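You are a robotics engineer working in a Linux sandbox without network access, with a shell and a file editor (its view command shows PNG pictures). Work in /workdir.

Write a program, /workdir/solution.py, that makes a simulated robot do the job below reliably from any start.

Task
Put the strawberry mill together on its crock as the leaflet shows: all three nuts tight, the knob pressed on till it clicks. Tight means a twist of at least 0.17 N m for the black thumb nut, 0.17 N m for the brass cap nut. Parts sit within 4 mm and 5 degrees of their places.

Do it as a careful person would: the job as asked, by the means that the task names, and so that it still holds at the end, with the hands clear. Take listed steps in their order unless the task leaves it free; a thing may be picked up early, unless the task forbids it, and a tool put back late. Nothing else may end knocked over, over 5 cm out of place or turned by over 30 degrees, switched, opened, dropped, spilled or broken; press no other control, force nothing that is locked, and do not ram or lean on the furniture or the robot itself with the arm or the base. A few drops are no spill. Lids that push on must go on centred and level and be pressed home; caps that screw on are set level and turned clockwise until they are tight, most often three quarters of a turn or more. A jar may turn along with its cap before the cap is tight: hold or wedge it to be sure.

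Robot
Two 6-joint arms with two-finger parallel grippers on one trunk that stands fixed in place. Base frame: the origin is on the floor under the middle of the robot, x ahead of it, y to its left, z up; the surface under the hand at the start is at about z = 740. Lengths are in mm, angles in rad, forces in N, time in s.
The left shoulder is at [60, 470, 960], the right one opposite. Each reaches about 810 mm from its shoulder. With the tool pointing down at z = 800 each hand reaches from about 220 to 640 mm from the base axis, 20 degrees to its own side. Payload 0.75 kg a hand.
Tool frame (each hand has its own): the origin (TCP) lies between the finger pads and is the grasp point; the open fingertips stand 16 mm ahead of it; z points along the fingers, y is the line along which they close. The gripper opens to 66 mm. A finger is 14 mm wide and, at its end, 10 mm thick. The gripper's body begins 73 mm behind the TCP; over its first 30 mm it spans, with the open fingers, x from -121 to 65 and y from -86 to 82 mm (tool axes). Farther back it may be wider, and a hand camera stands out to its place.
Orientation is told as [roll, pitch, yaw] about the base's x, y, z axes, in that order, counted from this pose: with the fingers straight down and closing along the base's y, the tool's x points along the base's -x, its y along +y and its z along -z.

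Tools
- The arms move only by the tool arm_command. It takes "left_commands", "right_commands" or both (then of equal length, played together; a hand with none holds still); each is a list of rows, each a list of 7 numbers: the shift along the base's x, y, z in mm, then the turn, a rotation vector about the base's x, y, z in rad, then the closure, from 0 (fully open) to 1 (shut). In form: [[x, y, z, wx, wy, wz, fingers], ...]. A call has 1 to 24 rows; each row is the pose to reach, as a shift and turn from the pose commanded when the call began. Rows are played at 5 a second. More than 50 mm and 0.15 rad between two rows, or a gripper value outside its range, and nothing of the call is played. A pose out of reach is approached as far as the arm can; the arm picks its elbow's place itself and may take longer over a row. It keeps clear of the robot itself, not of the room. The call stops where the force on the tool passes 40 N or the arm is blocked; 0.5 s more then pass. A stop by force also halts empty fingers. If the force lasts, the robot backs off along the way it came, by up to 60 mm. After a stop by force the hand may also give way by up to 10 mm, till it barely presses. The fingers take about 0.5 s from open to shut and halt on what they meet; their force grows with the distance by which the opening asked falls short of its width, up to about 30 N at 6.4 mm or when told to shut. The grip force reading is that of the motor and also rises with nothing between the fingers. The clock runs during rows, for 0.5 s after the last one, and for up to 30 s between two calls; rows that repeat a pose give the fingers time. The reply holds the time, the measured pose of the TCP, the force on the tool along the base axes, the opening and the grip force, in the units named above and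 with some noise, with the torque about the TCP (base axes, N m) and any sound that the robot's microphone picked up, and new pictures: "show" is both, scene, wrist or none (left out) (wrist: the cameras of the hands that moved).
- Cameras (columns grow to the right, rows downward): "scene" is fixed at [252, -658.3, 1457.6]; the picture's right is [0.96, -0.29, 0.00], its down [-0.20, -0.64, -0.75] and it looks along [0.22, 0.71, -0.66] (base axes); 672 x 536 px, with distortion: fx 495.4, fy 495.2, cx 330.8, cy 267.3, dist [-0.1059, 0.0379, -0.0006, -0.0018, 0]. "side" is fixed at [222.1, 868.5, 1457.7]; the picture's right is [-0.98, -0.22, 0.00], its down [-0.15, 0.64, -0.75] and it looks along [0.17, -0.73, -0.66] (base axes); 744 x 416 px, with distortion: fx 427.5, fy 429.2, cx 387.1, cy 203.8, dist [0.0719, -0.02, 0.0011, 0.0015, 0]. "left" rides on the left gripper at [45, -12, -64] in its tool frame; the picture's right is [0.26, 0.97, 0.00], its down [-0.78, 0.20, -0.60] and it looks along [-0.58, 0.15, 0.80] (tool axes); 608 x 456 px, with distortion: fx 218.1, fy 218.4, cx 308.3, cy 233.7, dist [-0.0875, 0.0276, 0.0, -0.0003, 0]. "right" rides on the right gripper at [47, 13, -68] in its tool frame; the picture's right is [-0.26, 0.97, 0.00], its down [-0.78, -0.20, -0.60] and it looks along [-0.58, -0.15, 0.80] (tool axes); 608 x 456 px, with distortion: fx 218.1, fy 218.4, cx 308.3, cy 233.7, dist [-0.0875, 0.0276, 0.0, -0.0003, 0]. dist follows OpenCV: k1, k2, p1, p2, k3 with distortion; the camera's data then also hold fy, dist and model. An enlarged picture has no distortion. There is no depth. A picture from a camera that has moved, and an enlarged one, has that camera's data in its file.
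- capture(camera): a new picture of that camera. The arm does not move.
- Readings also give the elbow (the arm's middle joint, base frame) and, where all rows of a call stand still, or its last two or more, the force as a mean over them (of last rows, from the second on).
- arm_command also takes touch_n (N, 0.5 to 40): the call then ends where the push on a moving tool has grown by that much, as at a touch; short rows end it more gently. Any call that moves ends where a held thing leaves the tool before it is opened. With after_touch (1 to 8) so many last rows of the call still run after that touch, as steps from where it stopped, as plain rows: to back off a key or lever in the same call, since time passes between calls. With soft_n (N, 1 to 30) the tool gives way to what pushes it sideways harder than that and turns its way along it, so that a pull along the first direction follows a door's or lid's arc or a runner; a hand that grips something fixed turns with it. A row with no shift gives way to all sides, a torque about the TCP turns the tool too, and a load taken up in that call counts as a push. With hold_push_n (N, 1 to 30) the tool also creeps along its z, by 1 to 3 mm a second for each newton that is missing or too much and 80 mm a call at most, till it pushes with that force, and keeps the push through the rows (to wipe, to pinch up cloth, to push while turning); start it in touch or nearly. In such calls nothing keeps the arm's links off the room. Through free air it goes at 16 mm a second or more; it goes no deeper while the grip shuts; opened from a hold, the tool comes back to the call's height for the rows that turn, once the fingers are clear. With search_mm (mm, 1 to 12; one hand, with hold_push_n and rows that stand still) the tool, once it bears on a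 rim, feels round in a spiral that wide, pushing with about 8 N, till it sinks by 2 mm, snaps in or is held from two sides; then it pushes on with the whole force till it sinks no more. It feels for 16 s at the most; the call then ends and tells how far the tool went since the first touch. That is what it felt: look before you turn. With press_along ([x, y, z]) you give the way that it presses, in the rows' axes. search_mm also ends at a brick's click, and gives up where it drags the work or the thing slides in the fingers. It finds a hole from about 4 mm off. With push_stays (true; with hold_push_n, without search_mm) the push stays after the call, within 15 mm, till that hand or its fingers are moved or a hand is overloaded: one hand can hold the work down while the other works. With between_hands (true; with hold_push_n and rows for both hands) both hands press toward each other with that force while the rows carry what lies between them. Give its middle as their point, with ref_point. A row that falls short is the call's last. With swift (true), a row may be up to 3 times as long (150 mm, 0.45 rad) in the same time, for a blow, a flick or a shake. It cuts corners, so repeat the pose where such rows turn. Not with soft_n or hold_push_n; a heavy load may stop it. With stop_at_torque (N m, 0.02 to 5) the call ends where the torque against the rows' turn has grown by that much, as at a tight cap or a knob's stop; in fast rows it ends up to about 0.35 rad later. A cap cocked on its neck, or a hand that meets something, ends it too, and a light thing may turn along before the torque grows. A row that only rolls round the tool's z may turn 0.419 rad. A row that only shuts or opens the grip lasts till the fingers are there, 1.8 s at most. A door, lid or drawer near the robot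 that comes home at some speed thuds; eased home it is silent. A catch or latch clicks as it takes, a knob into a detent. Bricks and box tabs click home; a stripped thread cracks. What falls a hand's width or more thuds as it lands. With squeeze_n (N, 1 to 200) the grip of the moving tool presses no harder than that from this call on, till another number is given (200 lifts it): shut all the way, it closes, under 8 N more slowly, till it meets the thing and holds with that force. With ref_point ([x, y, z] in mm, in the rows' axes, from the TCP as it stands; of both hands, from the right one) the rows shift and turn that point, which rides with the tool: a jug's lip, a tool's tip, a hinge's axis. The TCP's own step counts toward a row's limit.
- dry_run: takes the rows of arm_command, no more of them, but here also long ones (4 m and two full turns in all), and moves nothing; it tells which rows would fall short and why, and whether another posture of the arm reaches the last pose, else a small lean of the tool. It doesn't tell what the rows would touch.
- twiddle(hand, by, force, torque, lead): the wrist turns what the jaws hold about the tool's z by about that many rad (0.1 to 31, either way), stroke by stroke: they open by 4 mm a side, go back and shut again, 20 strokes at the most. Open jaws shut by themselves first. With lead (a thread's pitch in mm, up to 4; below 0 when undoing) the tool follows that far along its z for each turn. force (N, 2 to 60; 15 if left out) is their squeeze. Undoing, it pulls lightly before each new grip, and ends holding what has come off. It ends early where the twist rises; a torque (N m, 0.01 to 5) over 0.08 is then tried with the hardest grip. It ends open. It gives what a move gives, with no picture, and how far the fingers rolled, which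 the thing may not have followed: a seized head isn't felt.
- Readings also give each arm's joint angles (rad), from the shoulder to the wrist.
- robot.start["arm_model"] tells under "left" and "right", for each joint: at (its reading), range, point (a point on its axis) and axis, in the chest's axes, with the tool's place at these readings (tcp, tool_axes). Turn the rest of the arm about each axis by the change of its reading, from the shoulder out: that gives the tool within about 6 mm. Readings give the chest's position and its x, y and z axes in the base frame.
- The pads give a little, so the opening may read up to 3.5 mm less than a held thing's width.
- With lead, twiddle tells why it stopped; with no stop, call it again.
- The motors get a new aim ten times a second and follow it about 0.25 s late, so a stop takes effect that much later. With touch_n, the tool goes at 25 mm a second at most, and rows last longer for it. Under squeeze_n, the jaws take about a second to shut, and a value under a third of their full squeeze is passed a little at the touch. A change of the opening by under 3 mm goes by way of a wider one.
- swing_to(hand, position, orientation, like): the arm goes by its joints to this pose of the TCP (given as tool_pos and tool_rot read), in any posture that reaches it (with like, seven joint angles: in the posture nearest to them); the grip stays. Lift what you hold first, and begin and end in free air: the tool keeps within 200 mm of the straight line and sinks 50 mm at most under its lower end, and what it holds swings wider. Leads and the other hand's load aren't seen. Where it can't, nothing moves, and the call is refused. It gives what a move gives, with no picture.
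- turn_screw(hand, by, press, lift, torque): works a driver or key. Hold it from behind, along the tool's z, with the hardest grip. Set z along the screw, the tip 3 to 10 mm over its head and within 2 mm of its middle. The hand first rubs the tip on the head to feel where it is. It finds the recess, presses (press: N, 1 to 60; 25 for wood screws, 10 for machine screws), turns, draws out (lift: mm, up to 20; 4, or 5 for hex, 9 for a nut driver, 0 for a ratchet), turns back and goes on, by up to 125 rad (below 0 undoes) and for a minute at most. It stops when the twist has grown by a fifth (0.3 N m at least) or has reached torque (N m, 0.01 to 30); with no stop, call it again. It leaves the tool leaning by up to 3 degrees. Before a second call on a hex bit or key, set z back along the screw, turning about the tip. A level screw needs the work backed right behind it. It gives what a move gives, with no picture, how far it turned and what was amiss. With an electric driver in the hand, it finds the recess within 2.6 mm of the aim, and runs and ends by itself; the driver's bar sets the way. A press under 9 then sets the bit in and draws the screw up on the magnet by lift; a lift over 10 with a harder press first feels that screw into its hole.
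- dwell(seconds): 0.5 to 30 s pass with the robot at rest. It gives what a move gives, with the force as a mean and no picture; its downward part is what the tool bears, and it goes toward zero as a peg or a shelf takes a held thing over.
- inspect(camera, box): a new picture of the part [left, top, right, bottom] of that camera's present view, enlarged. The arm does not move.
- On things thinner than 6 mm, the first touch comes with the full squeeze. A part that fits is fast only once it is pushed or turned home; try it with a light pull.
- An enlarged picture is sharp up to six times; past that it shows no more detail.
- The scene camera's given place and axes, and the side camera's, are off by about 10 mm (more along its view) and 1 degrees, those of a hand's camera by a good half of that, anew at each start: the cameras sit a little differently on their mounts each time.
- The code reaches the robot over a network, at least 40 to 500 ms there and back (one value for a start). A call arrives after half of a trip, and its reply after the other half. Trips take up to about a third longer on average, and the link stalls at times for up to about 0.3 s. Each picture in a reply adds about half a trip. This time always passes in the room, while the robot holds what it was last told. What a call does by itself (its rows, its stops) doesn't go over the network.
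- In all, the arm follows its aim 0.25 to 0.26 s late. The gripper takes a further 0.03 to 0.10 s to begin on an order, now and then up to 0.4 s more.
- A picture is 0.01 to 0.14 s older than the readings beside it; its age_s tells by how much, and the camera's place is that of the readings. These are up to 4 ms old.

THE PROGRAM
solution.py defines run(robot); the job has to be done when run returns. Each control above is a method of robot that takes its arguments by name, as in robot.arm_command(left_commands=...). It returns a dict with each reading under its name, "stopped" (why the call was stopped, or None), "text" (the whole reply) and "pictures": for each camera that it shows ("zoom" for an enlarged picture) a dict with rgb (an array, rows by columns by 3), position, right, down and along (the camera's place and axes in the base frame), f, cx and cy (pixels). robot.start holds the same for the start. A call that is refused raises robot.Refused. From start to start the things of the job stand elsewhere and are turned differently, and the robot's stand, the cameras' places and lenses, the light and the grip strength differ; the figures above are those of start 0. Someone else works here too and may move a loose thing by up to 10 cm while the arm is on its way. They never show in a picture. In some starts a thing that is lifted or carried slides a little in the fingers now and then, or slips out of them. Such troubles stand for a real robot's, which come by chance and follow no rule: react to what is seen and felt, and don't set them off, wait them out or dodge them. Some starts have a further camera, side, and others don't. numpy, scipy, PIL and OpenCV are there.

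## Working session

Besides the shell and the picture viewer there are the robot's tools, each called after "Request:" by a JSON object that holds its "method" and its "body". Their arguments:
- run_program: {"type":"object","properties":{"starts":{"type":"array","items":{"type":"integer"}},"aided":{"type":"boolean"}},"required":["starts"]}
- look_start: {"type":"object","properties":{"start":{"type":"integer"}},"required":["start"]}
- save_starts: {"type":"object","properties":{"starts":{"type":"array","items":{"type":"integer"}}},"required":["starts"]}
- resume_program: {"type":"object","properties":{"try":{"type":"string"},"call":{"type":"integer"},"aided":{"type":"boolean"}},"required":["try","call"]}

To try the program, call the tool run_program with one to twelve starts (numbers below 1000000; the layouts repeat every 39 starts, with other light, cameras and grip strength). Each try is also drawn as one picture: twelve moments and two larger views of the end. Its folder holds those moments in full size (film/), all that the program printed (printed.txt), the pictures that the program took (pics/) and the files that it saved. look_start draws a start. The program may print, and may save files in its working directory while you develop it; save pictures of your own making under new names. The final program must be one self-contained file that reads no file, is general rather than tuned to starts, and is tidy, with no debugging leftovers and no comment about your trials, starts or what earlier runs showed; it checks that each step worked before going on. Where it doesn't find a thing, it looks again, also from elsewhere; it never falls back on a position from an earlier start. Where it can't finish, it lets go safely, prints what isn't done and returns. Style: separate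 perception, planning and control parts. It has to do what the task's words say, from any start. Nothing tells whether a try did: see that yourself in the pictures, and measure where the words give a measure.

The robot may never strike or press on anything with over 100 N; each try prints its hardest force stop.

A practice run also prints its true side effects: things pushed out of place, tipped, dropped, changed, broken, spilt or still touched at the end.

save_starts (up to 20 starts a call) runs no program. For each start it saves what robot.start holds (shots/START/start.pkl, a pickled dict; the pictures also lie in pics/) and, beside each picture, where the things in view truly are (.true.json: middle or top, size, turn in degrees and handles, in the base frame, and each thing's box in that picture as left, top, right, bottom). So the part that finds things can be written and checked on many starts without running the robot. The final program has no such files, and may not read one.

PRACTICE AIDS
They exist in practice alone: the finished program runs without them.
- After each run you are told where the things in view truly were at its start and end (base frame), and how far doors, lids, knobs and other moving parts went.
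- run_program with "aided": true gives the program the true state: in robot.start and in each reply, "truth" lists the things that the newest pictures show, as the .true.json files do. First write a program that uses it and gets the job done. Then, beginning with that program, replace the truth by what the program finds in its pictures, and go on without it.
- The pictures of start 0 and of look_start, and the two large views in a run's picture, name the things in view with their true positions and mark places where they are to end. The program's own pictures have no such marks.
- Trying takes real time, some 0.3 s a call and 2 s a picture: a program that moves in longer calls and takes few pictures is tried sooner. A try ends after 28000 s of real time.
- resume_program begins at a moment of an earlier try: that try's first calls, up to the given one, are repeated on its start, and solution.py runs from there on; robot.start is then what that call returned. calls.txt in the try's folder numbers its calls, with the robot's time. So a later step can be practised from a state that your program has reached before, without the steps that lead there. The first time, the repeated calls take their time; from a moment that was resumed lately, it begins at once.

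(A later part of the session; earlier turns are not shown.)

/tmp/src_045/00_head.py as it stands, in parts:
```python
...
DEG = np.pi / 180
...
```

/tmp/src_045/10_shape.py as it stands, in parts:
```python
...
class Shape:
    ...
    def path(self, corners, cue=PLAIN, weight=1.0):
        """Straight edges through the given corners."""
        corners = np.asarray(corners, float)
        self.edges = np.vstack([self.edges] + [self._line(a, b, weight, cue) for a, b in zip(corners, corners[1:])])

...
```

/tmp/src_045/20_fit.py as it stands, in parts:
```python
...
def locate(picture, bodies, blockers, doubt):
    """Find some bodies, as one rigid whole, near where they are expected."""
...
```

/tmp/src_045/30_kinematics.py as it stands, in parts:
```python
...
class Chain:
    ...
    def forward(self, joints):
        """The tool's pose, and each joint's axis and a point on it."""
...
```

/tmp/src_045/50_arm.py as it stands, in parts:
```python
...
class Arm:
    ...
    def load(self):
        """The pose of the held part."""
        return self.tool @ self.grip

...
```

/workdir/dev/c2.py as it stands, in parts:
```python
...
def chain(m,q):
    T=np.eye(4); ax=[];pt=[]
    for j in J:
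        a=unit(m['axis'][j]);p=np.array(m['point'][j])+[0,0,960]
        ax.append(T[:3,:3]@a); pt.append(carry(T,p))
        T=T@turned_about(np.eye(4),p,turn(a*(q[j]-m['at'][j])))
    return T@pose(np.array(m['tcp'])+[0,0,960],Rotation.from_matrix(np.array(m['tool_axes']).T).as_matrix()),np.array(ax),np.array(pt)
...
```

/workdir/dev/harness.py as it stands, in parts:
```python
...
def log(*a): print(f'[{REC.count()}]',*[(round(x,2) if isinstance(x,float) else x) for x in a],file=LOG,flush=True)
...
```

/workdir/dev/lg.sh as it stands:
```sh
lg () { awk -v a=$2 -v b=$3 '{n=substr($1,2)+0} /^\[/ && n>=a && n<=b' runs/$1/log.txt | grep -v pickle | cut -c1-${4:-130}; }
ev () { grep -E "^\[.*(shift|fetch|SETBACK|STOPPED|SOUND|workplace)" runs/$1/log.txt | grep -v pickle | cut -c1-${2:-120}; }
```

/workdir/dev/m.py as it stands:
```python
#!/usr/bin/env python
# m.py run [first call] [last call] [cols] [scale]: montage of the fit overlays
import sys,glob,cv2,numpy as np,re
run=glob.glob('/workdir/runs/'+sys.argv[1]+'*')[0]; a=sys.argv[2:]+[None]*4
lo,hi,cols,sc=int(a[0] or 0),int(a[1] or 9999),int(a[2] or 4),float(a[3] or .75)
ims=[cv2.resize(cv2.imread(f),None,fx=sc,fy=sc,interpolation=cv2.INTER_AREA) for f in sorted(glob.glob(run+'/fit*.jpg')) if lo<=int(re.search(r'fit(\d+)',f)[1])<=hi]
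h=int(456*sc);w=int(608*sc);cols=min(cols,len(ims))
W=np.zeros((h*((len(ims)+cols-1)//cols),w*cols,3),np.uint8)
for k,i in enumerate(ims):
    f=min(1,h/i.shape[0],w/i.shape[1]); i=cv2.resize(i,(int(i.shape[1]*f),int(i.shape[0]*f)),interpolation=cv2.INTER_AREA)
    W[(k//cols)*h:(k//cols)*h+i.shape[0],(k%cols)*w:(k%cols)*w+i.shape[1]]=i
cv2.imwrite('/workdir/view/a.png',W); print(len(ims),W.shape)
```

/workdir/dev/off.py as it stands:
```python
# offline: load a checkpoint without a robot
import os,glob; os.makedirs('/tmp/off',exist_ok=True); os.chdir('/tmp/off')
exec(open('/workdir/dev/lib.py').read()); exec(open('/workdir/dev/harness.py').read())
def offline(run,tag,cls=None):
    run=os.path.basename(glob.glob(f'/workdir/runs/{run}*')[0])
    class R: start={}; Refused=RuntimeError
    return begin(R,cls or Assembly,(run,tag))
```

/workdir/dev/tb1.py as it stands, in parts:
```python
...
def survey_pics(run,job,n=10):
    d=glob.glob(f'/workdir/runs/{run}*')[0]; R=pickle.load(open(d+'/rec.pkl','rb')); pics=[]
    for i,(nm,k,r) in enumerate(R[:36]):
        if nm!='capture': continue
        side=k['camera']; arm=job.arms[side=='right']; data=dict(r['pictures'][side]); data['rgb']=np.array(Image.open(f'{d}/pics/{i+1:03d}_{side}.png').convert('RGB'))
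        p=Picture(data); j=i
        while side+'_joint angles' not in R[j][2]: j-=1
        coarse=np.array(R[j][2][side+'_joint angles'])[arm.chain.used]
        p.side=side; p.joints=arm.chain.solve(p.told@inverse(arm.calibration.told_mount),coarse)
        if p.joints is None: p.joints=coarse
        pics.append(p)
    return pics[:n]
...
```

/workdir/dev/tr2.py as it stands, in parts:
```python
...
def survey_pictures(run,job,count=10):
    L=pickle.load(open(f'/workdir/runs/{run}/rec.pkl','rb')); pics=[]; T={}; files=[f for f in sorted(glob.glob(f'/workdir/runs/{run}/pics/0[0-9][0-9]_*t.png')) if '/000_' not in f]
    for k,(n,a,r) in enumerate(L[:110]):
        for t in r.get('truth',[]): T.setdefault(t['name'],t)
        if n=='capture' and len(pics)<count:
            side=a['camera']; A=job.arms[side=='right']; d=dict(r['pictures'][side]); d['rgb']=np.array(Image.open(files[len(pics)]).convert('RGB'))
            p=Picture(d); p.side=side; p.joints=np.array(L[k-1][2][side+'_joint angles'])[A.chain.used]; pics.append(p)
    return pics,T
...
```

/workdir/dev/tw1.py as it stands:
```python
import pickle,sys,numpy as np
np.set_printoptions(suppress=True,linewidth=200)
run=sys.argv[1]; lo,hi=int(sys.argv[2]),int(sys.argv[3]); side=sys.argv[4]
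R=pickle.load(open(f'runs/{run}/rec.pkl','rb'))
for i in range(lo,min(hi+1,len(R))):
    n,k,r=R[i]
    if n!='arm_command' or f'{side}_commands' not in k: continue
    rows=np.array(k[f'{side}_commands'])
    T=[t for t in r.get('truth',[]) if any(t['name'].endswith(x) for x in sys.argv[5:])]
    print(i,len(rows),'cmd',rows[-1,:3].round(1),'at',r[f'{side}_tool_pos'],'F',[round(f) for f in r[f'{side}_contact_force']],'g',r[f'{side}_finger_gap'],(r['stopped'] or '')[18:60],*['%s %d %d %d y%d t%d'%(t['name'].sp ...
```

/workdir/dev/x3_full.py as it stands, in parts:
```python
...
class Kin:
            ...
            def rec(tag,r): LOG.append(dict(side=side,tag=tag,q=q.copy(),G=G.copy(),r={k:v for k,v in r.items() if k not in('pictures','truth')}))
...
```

View /workdir/view/a.png

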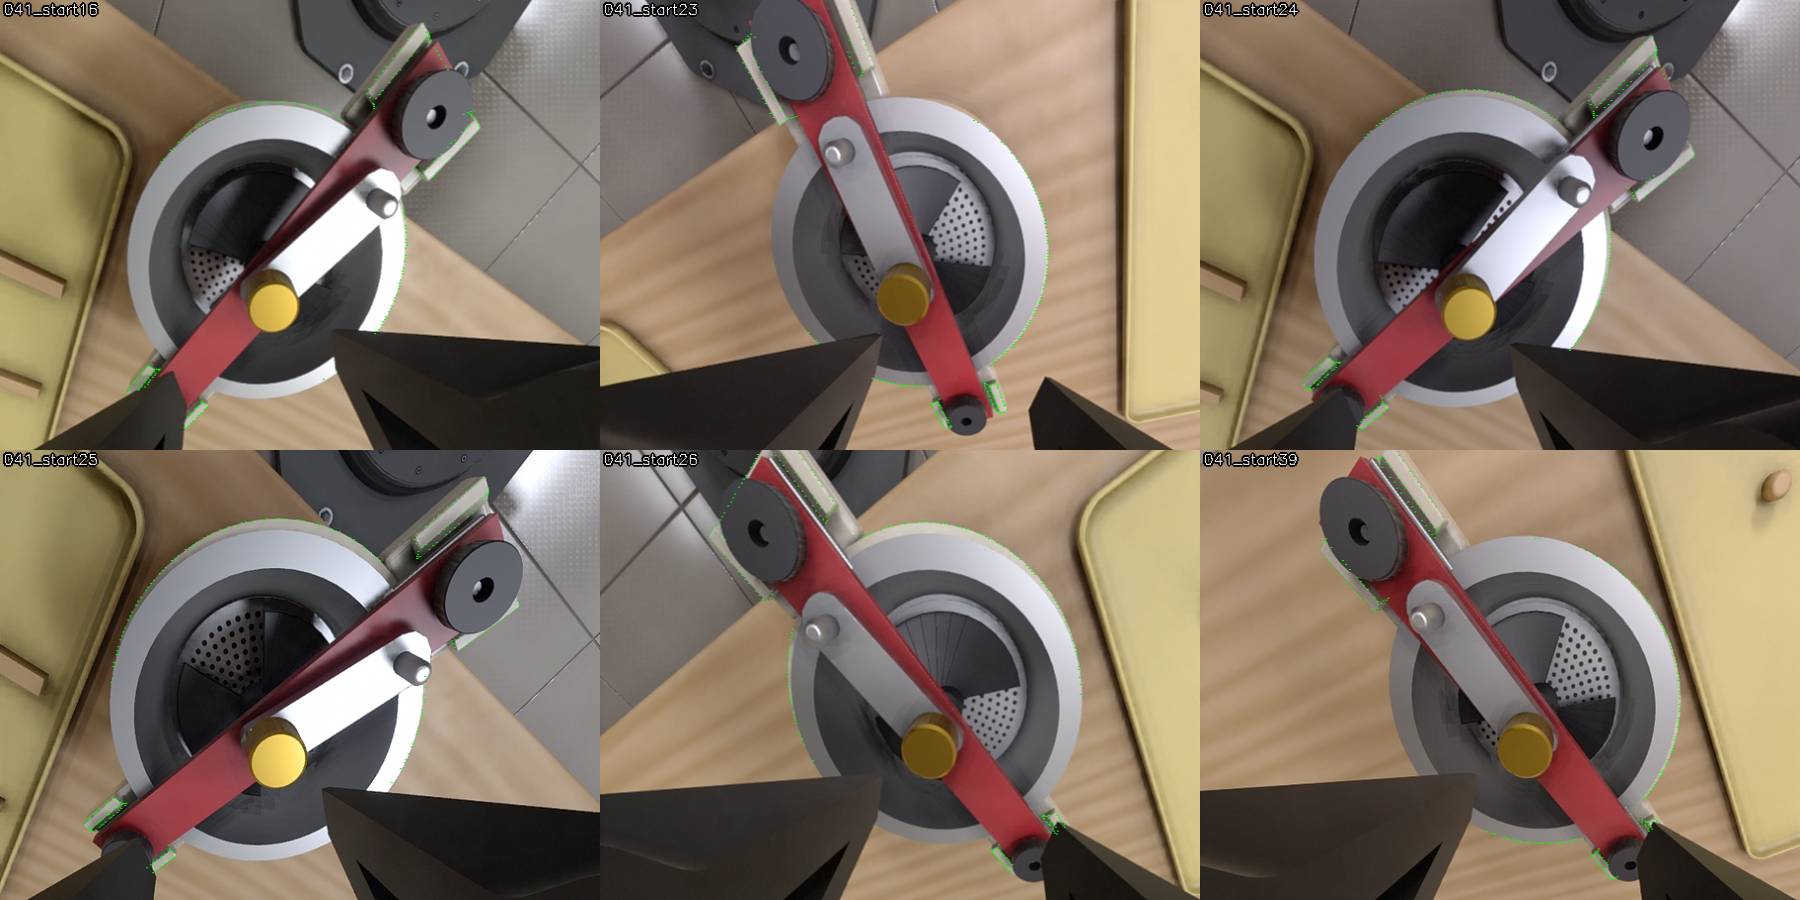

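```bash
cd /workdir; python - <<'E'
s=open('dev/tb1.py').read()
s=s.replace("pics=[]\n","pics=[]; files=sorted(f for f in glob.glob(d+'/pics/0[0-4]*.png') if '000_' not in f and 'zoom' not in f)\n",1).replace("f'{d}/pics/{i+1:03d}_{side}.png'","files[len(pics)]")
open('dev/tb1.py','w').write(s)
E
python dev/tb1.py 047_start49 && echo ok
```

```text
ok
```

View /workdir/view/a.png

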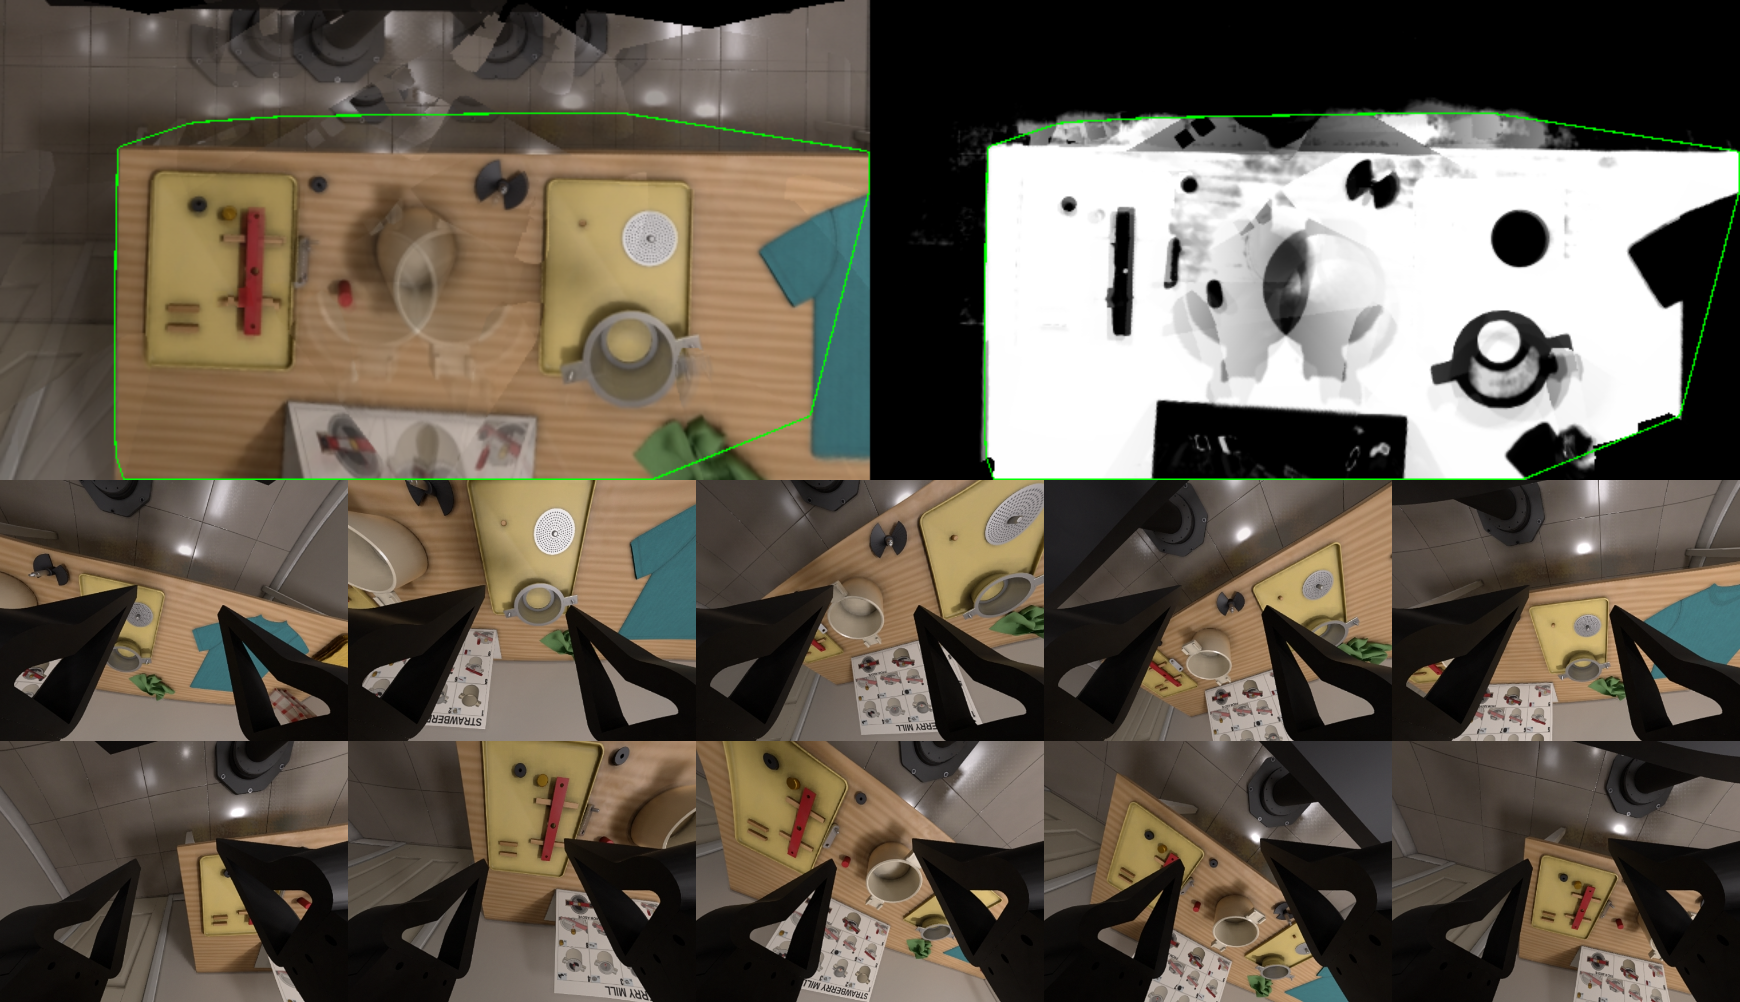

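```bash
cd /workdir; source dev/lg.sh; ev 047_start55 120 | head -12; n=$(grep -m1 "SETBACK" runs/047_start55/log.txt | sed -E 's/\[([0-9]+)\].*/\1/'); lg 047_start55 $((n-12)) $((n+50)) 170; python dev/tw1.py 047_start55 $((n-8)) $((n+22)) left hopper
```

```text
[75] workplace [ 418. -156.] -17.22 2.08 now 95.6 0.65
[75] shift knob right 0.07 [ 450. -370.  744.]
[125] workplace [ 416.58 -156.83] -17.78 0.64 now 0.64 0.6
[125] fetch hopper left 1.84 35.0 27.8 27.8
[142] SETBACK hopper the hopper is not in the fingers 
[166] workplace [ 416.58 -156.83] -17.78 0.64 now 0.64 0.6
[166] fetch hopper left 2.07 35.0 27.8 27.8
[169] SETBACK hopper the hopper is not where it was 
[249] SETBACK hopper the hopper is not to be found 
[329] SETBACK hopper the hopper is not to be found 
[409] SETBACK hopper the hopper is not to be found 
[489] SETBACK hopper the hopper is not to be found 
[131] at 14 [-0.8 -0.2  1.1  0.1 -0.2 -0.2]
[132] locate hopper 0.65 400 [ 0.2 -0.1  0.2  0.1 -0.   0.1] 0.22
[135] at 0 [-0.4  0.5 -0.5 -0.  -0.1 -0.3]
[136] shut 4.8 5.8
[138] locate hopper 0.55 400 [ 3.  -1.2 -1.7 -1.2 -0.8 -1.5] 0.28
[138] grip 4.9 [33.67 84.93 60.04] [0.5 1. ]
[141] locate hopper 0.11 395 [-2.3 -6.8  2.1 -0.7  0.6 -7.5] 0.26
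[142] locate hopper 0.31 400 [ -7.2 -17.3   0.3  -1.2   0.2 -12.3] 0.84
[142] SETBACK hopper the hopper is not in the fingers 
[146] locate hopper 0.12 391 [-2.5 -7.   2.1 -0.7  0.6 -7.1] 0.26
[147] locate hopper 0.31 400 [ -7.4 -17.3   0.4  -1.2   0.2 -12.2] 0.88
[151] down False [ 0.8 -0.5 43.5  0.1  0.1  0. ] [11.  2. -2.]
[152] down False [-0.8  0.3 36.8  0.1  0.4  0.3] [ 2. -2.  4.]
[153] down False [-1.9 -1.5 29.6 -0.2  0.8  0.2] [ 1. -1.  5.]
[154] down False [-2.3 -0.4 21.3 -0.1  0.9  0.1] [-5. -2.  4.]
[155] down False [ 1.9  0.4 18.7  0.2  0.   0.4] [3. 0. 2.]
[156] down False [-1.2 -0.3 10.2  0.1  0.7  0.4] [-2. -2.  4.]
[157] down False [-0.5 -0.3  4.2 -0.   0.6  0.3] [-1. -3.  6.]
[158] down False [ 0.7 -1.4  1.6  0.1  0.3 -0. ] [-2. -4. 11.]
[159] down False [ 1.4 -2.3  0.7  0.1  0.1 -0.2] [ 0. -5. 12.]
[160] down True [ 2.7 -2.3  0.3  0.1 -0.1 -0.1] [ 5. -2.  6.]
[166] workplace [ 416.58 -156.83] -17.78 0.64 now 0.64 0.6
[166] fetch hopper left 2.07 35.0 27.8 27.8
[169] locate hopper 0.07 400 [-5.9 -4.2  8.7  0.2 -2.6  1.4] 0.3
[169] SETBACK hopper the hopper is not where it was 
[180] locate hopper 0.15 400 [-1.9  8.9 -9.8  2.8 -2.7 88.6] 2.23
134 2 cmd [-1.7 -2.1  5.4] at [629.9, 202.9, 810.8] F [1, 0, 0] g 28.1  hop 626 287 744 y-88 t0
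135 2 cmd [1.5 2.7 4.2] at [629.0, 202.7, 810.0] F [3, -3, -3] g 28.1  hop 626 287 744 y-88 t0
136 1 cmd [-0. -0.  0.] at [629.3, 202.6, 809.7] F [2, -1, 0] g 4.8  hop 626 286 744 y-88 t0
137 4 cmd [ 0.4 -4.4 29.9] at [626.0, 203.8, 822.6] F [0, 0, -8] g 4.9  hop 624 287 753 y-89 t1
139 19 cmd [-312.9 -304.7  151.2] at [327.2, -101.8, 974.0] F [3, -4, -4] g 4.9  hop 398 -152 911 y150 t1
140 6 cmd [  7.8 -22.1 -72.9] at [333.1, -121.8, 921.7] F [-6, 10, -1] g 4.9  hop 404 -173 858 y150 t2
143 1 cmd [ 0. -0.  0.] at [332.9, -122.1, 921.5] F [-6, 9, -1] g 4.9  hop 404 -173 858 y150 t2
144 2 cmd [2.8 2.3 7.8] at [332.3, -122.2, 921.6] F [5, -9, 0] g 4.9  hop 404 -173 858 y150 t2
145 4 cmd [-0.   0.1 21.9] at [331.8, -123.1, 947.9] F [-10, 15, -5] g 4.9  hop 402 -174 884 y149 t2
148 5 cmd [-4.3 22.5 38.8] at [326.7, -104.6, 974.3] F [12, -21, -1] g 4.9  hop 398 -155 911 y150 t2
149 24 cmd [ 210.5  432.1 -114.1] at [538.3, 324.2, 880.3] F [10, -3, 1] g 5.2  hop 590 315 692 y-170 t46
150 19 cmd [-109.5  280.8  -23.7] at [429.7, 604.0, 856.9] F [12, 3, -4] g 5.2  hop 430 683 694 y-77 t56
151 2 cmd [-2.7  2.3 -3.8] at [427.2, 605.5, 854.5] F [11, 2, -2] g 5.2  hop 427 685 695 y-76 t57
152 3 cmd [ -3.   -1.2 -17. ] at [425.6, 606.3, 847.8] F [2, -2, 4] g 5.3  hop 427 689 700 y-78 t57
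153 2 cmd [ 1.7 -4.5 -6.8] at [425.0, 604.9, 840.2] F [1, -1, 5] g 5.3  hop 430 690 708 y-80 t55
154 2 cmd [-1.6  4.9 -7. ] at [425.0, 605.9, 832.1] F [-5, -2, 4] g 5.3  hop 435 693 720 y-85 t53
155 2 cmd [ 3.  -2.2 -1.9] at [427.5, 606.3, 829.9] F [3, 0, 2] g 5.3  hop 438 694 723 y-85 t52
156 2 cmd [-2.1  0.1 -9. ] at [425.4, 605.8, 821.3] F [-2, -2, 4] g 5.2  hop 444 693 718 y-91 t47
157 2 cmd [ 0.1 -0.3 -8.5] at [426.0, 605.9, 815.2] F [-1, -3, 6] g 5.3  hop 449 693 712 y-95 t43
158 2 cmd [-0.   0.4 -5.9] at [427.4, 604.7, 812.8] F [-2, -4, 11] g 5.1  hop 449 692 710 y-95 t43
159 1 cmd [-0.6  1.4 -2.7] at [428.1, 603.8, 811.9] F [0, -5, 12] g 5.2  hop 450 691 709 y-94 t42
160 2 cmd [2.5 0.  7.4] at [429.0, 603.8, 811.4] F [5, -2, 6] g 5.2  hop 450 691 709 y-94 t42
161 2 cmd [ 5.3 -2.9  4.2] at [428.0, 605.0, 813.0] F [-5, -2, 2] g 4.9  hop 450 692 710 y-95 t42
162 1 cmd [-0.  0.  0.] at [428.1, 604.6, 813.3] F [-2, 1, 0] g 28.4  hop 463 702 733 y-94 t6
163 5 cmd [14.  -0.6 38.8] at [439.8, 607.3, 840.9] F [-1, 1, -5] g 28.4  hop 463 702 733 y-94 t6
164 2 cmd [-4.2  2.  -8.5] at [439.8, 607.1, 841.3] F [2, 1, 0] g 28.4  hop 463 702 733 y-94 t6
```

```bash
cd /workdir; python - <<'E'
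import pickle,numpy as np
from scipy.spatial.transform import Rotation as Ro
np.set_printoptions(suppress=True,precision=2,linewidth=200)
R=pickle.load(open('runs/047_start55/rec.pkl','rb'))
for i in (137,139,140,145,148,149,150,160):
    r=R[i][2]; M=Ro.from_euler('xyz',r['left_tool_rot']).as_matrix()@np.diag([-1,1,-1])
    print(i,r['left_tool_pos'],'y',M[:,1],'z',M[:,2],np.array(r['left_joint angles']),[ (t['centre'],t['yaw'],t['tilt']) for t in r['truth'] if 'mill hopper' in t['name']])
E
python dev/m.py 047_start55 138 182 3 0.9
```

```text
137 [626.0, 203.8, 822.6] y [-0.03  1.    0.05] z [ 0.55  0.06 -0.84] [ 0.55  0.84  0.    1.17 -0.52  0.72  0.89] [([624.0, 287.0, 787.0], -89.0, 1)]
139 [327.2, -101.8, 974.0] y [ 0.96 -0.29  0.01] z [-0.14 -0.5  -0.85] [ 1.01  0.81  0.    0.69  0.41  1.28 -0.91] [([398.0, -152.0, 944.0], 150.0, 1)]
140 [333.1, -121.8, 921.7] y [ 0.95 -0.3   0.02] z [-0.14 -0.52 -0.84] [ 1.02  0.91  0.    0.68  0.44  1.18 -0.96] [([404.0, -173.0, 893.0], 150.0, 2)]
145 [331.8, -123.1, 947.9] y [ 0.95 -0.3   0.02] z [-0.15 -0.52 -0.84] [ 1.02  0.93  0.    0.57  0.43  1.26 -0.92] [([402.0, -174.0, 919.0], 149.0, 2)]
148 [326.7, -104.6, 974.3] y [ 0.95 -0.3   0.02] z [-0.15 -0.52 -0.84] [ 1.01  0.8   0.    0.72  0.44  1.24 -0.93] [([398.0, -155.0, 945.0], 150.0, 2)]
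149 [538.3, 324.2, 880.3] y [-0.85  0.49  0.17] z [-0.21 -0.02 -0.98] [0.27 0.74 0.   1.05 0.08 1.55 1.31] [([590.0, 315.0, 801.0], -170.0, 46)]
150 [429.7, 604.0, 856.9] y [ 0.01 -1.    0.02] z [-0.6  -0.02 -0.8 ] [-0.28  0.7   0.    1.33 -0.14  1.74  2.89] [([430.0, 683.0, 798.0], -77.0, 56)]
160 [429.0, 603.8, 811.4] y [ 0.01 -1.    0.  ] z [-0.59 -0.01 -0.81] [-0.27  0.78  0.    1.36 -0.15  1.62  2.92] [([450.0, 691.0, 795.0], -94.0, 42)]
7 (1230, 1641, 3)
```

View /workdir/view/a.png

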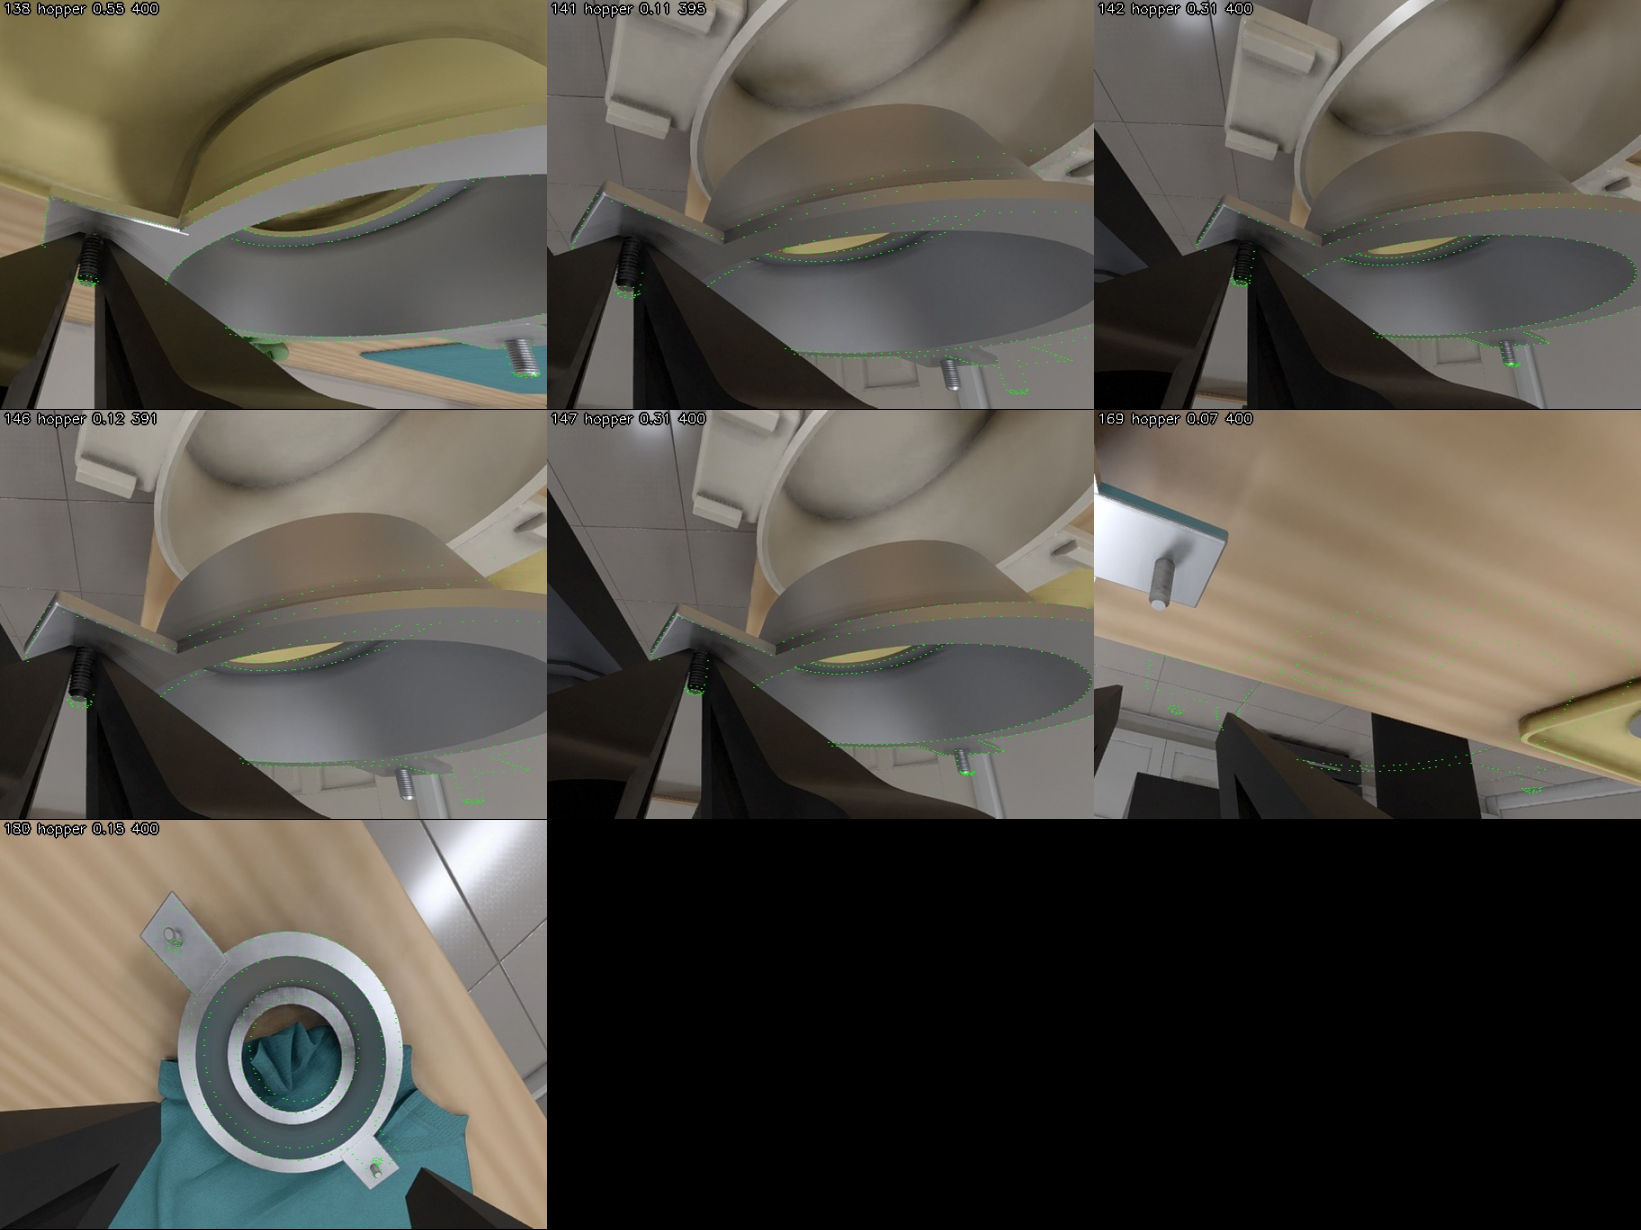

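```bash
cd /workdir; cat src/30_kinematics.py | sed -n 1,125p; cat > dev/ti1.py <<'E'
exec(open('/workdir/dev/off.py').read())
import re
for run in sorted(glob.glob('/workdir/runs/04[57]_*')):
    name=os.path.basename(run); R=pickle.load(open(run+'/rec.pkl','rb')); job=offline(name,'map'); txt=open(run+'/log.txt').read()
    ev=[(int(m[1]),m[2],m[3]) for m in re.finditer(r'^\[(\d+)\] locate (hopper|bar|crank) [\d.]+ \d+ \[([^\]]*)\].*\n(?:\[\d+\] locate.*\n)?\[\d+\] grip',txt,re.M)]
    out=[]
    for (a,n,_),(b,n2,d) in zip(ev,ev[1:]):
        if n!='hopper' or n2!=n or b-a>7: continue
        side=next(s for s in('left','right') for i in range(a,b) if s+'_commands' in R[i][1]); arm=job.arms[side=='right']
        Q=[np.array(R[i][2][side+'_joint angles'])[arm.chain.used] for i in range(a-1,b) if side+'_joint angles' in R[i][2]]
        u=arm.chain.forward(Q[0])[0][2,:3]; t=max(np.arccos(min(1,arm.chain.forward(q)[0][2,:3]@u)) for p,r in zip(Q,Q[1:]) for q in np.linspace(p,r,12))
        if np.abs(Q[0]-Q[-1]).max()>.3: out.append('lean %2.0f tilt %2.0f slip %s'%(np.arccos(-u[2])/DEG,t/DEG,np.array(d.split(),float)[3:].round()))
    print(name,' | '.join(out))
E
python dev/ti1.py
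```

```text
# =============================================================================
# The arms' kinematics, and their calibration from pictures
# =============================================================================

WRIST_TO_TCP = 200.0
ARM_STRETCH = 596.0     # the most that is asked between shoulder and wrist
JOINT_MARGIN = np.array([0.1, 0.02, 0.1, 0.1, 0.1, 0.1])


class Chain:
    """An arm's six joints, as the robot describes them."""

    def __init__(self, model, chest):
        self.used = [i for i, axis in enumerate(model['axis']) if norm(axis) > 0.5]
        self.axes = unit(np.array(model['axis'])[self.used]) @ chest[:3, :3].T
        self.points = carry(chest, np.array(model['point'])[self.used])
        self.rest = np.array(model['at'])[self.used]
        self.limits = np.array(model['range'])[self.used]
        self.tool = chest @ pose(model['tcp'], Rotation.from_matrix(np.transpose(model['tool_axes'])).as_matrix())
        self.shoulder = self.points[1]
        self.roll_sign = -np.sign(self.axes[5] @ self.tool[:3, 2])

    def forward(self, joints):
        """The tool's pose, and each joint's axis and a point on it."""
        rotation, shift, axes, points = np.eye(3), np.zeros(3), [], []
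        for axis, point, angle in zip(self.axes, self.points, joints - self.rest):
            axes.append(rotation @ axis)
            points.append(rotation @ point + shift)
            rotation = rotation @ turn(axis * angle)
            shift = points[-1] - rotation @ point
        return pose(shift, rotation) @ self.tool, np.array(axes), np.array(points)

    def jacobian(self, joints, centre):
        _, axes, points = self.forward(joints)
        return np.c_[np.cross(axes, centre - points), axes].T

    def solve(self, goal, joints):
        """The joint angles near the given ones that put the tool at goal, or None."""
        for _ in range(30):
            tool, axes, points = self.forward(joints)
            error = difference(tool, goal, tool[:3, 3])
            if norm(error * (1, 1, 1, 200, 200, 200)) < 0.01:
                return joints
            step = np.linalg.lstsq(np.c_[np.cross(axes, tool[:3, 3] - points), axes].T, error, rcond=1e-7)[0]
            joints = joints + step * min(1.0, 0.4 / np.abs(step).max())
        return None

    def posture(self, goal):
        """Joint angles for a tool pose with the elbow up, or None.

        The wrist is bent down, or up where the tool is nearly level.
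        """
        wrist = goal[:3, 3] - WRIST_TO_TCP * goal[:3, 2] - self.shoulder
        if norm(wrist) > ARM_STRETCH or norm(wrist[:2]) < 120:
            return None
        way = 1 if goal[2, 2] < -0.35 else -1
        bend = 2 * np.arccos(norm(wrist) / 606)
        rise = np.arcsin(wrist[2] / norm(wrist))
        joints = np.array([bearing(wrist) * self.axes[0, 2], 1.375 - rise - bend / 2, 0.196 + bend, 0, way, 0])
        tool, axes, _ = self.forward(joints)
        forearm = axes[3] * np.sign(axes[3] @ wrist)
        joints[4] = way * np.arccos(np.clip(forearm @ goal[:3, 2], -1, 1))
        joints[3] = turn_of(turn_between(axes[4], way * np.cross(forearm, goal[:3, 2]))) @ axes[3]
        tool, axes, _ = self.forward(joints)
        joints[5] = turn_of(goal @ inverse(tool)) @ axes[5]
        joints = self.solve(goal, joints)
        if joints is None or way * joints[4] < 0.15 or abs(joints[3]) > 2.0:
            return None
        return joints if np.all(np.abs(joints - self.limits.mean(1)) < np.ptp(self.limits, axis=1) / 2 - JOINT_MARGIN) else None


class Calibration:
    """Where an arm's tool and camera truly are when its motors report a pose.

    The errors are: offset and sag of each joint, the camera's place on its
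    mount (shift and turn, in the tool's axes) and the shift of the arm's foot.
    """
    OFFSET, SAG, MOUNT, FOOT = slice(0, 6), slice(6, 12), slice(12, 18), slice(18, 21)
    SPREAD = np.r_[np.array([1, 1, 1, 3, 3, 3, 0.01, 0.5, 0.5, 2, 2, 0.01]) * DEG,
                   12, 12, 12, [0.5 * DEG] * 3, 4, 4, 4]

    def __init__(self, chain):
        self.chain = chain
        self.errors = np.zeros(len(self.SPREAD))
        self.expected, self.firmness = self.errors.copy(), np.diag(self.SPREAD ** -2)
        self.told_mounts = []

    def note_mount(self, read_tool, told_camera):
        self.told_mounts.append(inverse(read_tool) @ told_camera)
        mounts = np.array(self.told_mounts)
        self.told_mount = pose(mounts[:, :3, 3].mean(0), Rotation.from_matrix(mounts[:, :3, :3]).mean().as_matrix())

    @property
    def mount(self):
        """The camera's pose in the tool's frame."""
        return move_about(self.told_mount[:3, 3], self.errors[self.MOUNT]) @ self.told_mount

    def loads(self, joints):
        """How hard the hand's weight bears on each joint, about 1 at the most."""
        tool, axes, points = self.chain.forward(joints)
        return np.sum(np.cross(tool[:3, 3] - 120 * tool[:3, 2] - points, -UP) * axes, 1) / (500, 500, 300, 200, 200, 200)

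    def bend(self, joints):
        return self.errors[self.OFFSET] + self.errors[self.SAG] * self.loads(joints)

    def tool(self, joints):
        return shifted(self.chain.forward(joints + self.bend(joints))[0], self.errors[self.FOOT])

    def joints_for(self, tool, near=None):
        """The joint readings at which the tool truly has this pose, or None."""
        goal = shifted(tool, -self.errors[self.FOOT])
        joints = self.chain.posture(goal) if near is None else self.chain.solve(goal, near)
        return None if joints is None else joints - self.bend(joints)

    def sensitivity(self, joints, centre):
        """How a thing seen at centre seems to move with each of the errors."""
        tool = self.tool(joints)
        axes, eye = tool[:3, :3], carry(tool, self.mount[:3, 3])
        jacobian = self.chain.jacobian(joints + self.bend(joints), centre - self.errors[self.FOOT])
        return np.hstack([jacobian, jacobian * self.loads(joints), np.vstack([axes, 0 * axes]),
                          np.vstack([-skew(centre - eye) @ axes, axes]), np.eye(6, 3)])
045_start22 lean  6 tilt  6 slip [-0. -0. -1.]
045_start27 lean 10 tilt  3 slip [-0.  0. -0.]
045_start39 lean  2 tilt  2 slip [0. 0. 0.]
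045_start40 lean 25 tilt  2 slip [ 0.  0. -0.]
045_start42 lean 11 tilt  2 slip [ 0.  0. -0.]
045_start44 lean  3 tilt  3 slip [-0.  0.  0.]
045_start48 lean  1 tilt  1 slip [ 0. -0.  0.]
045_start50 lean  1 tilt  3 slip [0. 1. 0.]
045_start51 lean  1 tilt  2 slip [0. 1. 0.]
045_start54 lean 12 tilt  2 slip [ 0.  0. -0.]
045_start60 lean  3 tilt  3 slip [ 0.  0. -0.]
045_start64 lean 26 tilt  8 slip [ 4. -2. -4.]
047_start41 lean  3 tilt  2 slip [0. 1. 0.]
047_start43 lean  2 tilt  3 slip [-0.  0.  0.]
047_start45 lean 27 tilt 25 slip [-5.  4. -5.]
047_start47 lean 35 tilt  9 slip [-3.  1. -7.]
047_start49 lean 22 tilt  2 slip [ 0. -0.  0.] | lean 21 tilt  9 slip [-6.  5. -7.]
047_start52 lean  4 tilt  5 slip [0. 0. 0.]
047_start55 
047_start56 lean 11 tilt  2 slip [ 1. -2.  2.]
047_start57 lean  5 tilt  5 slip [ 0. -0.  0.]
047_start58 lean  1 tilt  3 slip [-1.  6. -5.]
047_start59 lean 36 tilt  9 slip [-4.  3. -3.]
047_start61 lean  5 tilt  5 slip [-0.  0.  0.]
```

```bash
cd /workdir; wc -l src/*.py; cp -r src /tmp/src_047; cat dev/build.sh; cat dev/tb1.py
```

```text
   121 src/00_head.py
   187 src/10_shape.py
   173 src/15_parts.py
   352 src/20_fit.py
   135 src/25_map.py
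   123 src/30_kinematics.py
    91 src/32_calibrate.py
   509 src/40_plan.py
   259 src/50_arm.py
   269 src/60_skills.py
   173 src/70_scout.py
   301 src/80_fitting.py
   219 src/85_fastening.py
    99 src/90_job.py
  3011 total
#!/bin/bash
# build.sh [dev driver ...]: without drivers, the final program (lines marked #dev are left out)
cd /workdir
if [ $# = 0 ]; then cat src/*.py | grep -v '#dev$' > solution.py; else cat src/*.py "$@" > solution.py; fi
python -m py_compile solution.py && wc -l solution.py
exec(open('/workdir/dev/off.py').read())
from PIL import Image
def survey_pics(run,job,n=10):
    d=glob.glob(f'/workdir/runs/{run}*')[0]; R=pickle.load(open(d+'/rec.pkl','rb')); pics=[]; files=sorted(f for f in glob.glob(d+'/pics/0[0-4]*.png') if '000_' not in f and 'zoom' not in f)
    for i,(nm,k,r) in enumerate(R[:36]):
        if nm!='capture': continue
        side=k['camera']; arm=job.arms[side=='right']; data=dict(r['pictures'][side]); data['rgb']=np.array(Image.open(files[len(pics)]).convert('RGB'))
        p=Picture(data); j=i
        while side+'_joint angles' not in R[j][2]: j-=1
        coarse=np.array(R[j][2][side+'_joint angles'])[arm.chain.used]
        p.side=side; p.joints=arm.chain.solve(p.told@inverse(arm.calibration.told_mount),coarse)
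        if p.joints is None: p.joints=coarse
        pics.append(p)
    return pics[:n]
def colour_map(view,height=0):
    pts=np.dstack([view.GRID,np.full(view.GRID.shape[:2],TABLE+height)]); tot=np.zeros((*pts.shape[:2],3)); ws=np.zeros(pts.shape[:2])
    for p in view.pictures:
        px=p.project(pts); w=p.shows(px)*p.sample(p.free.astype(np.float32),px)*np.maximum(-unit(pts-p.eye)[...,2],0)**10
        tot+=w[...,None]*p.sample(p.rgb.astype(np.float32),px); ws+=w
    return (tot/(ws[...,None]+1e-9))[...,::-1].astype(np.uint8).copy()
def draw_hull(im,table,c=(0,255,0)):
    v=inside(table,TopView.GRID); im[np.abs(v)<1.5]=c; return im
if __name__=='__main__':
    run=sys.argv[1]; job=offline(run,'map'); pics=survey_pics(run,job); view=job.top_view(pics)
    sh,seen=view.share('top',0)
    a=draw_hull(colour_map(view),job.world.table); b=draw_hull(cv2.cvtColor((sh*seen*255).astype(np.uint8),cv2.COLOR_GRAY2BGR),view.table())
    top=np.hstack([a,b]); top=cv2.resize(top,None,fx=1.5,fy=1.5)
    sm=np.vstack([np.hstack([cv2.resize(p.rgb[:,:,::-1],(348,261)) for p in (pics+pics)[k:k+5]]) for k in (0,5)])
    cv2.imwrite('/workdir/view/a.png',np.vstack([top,sm]))
```

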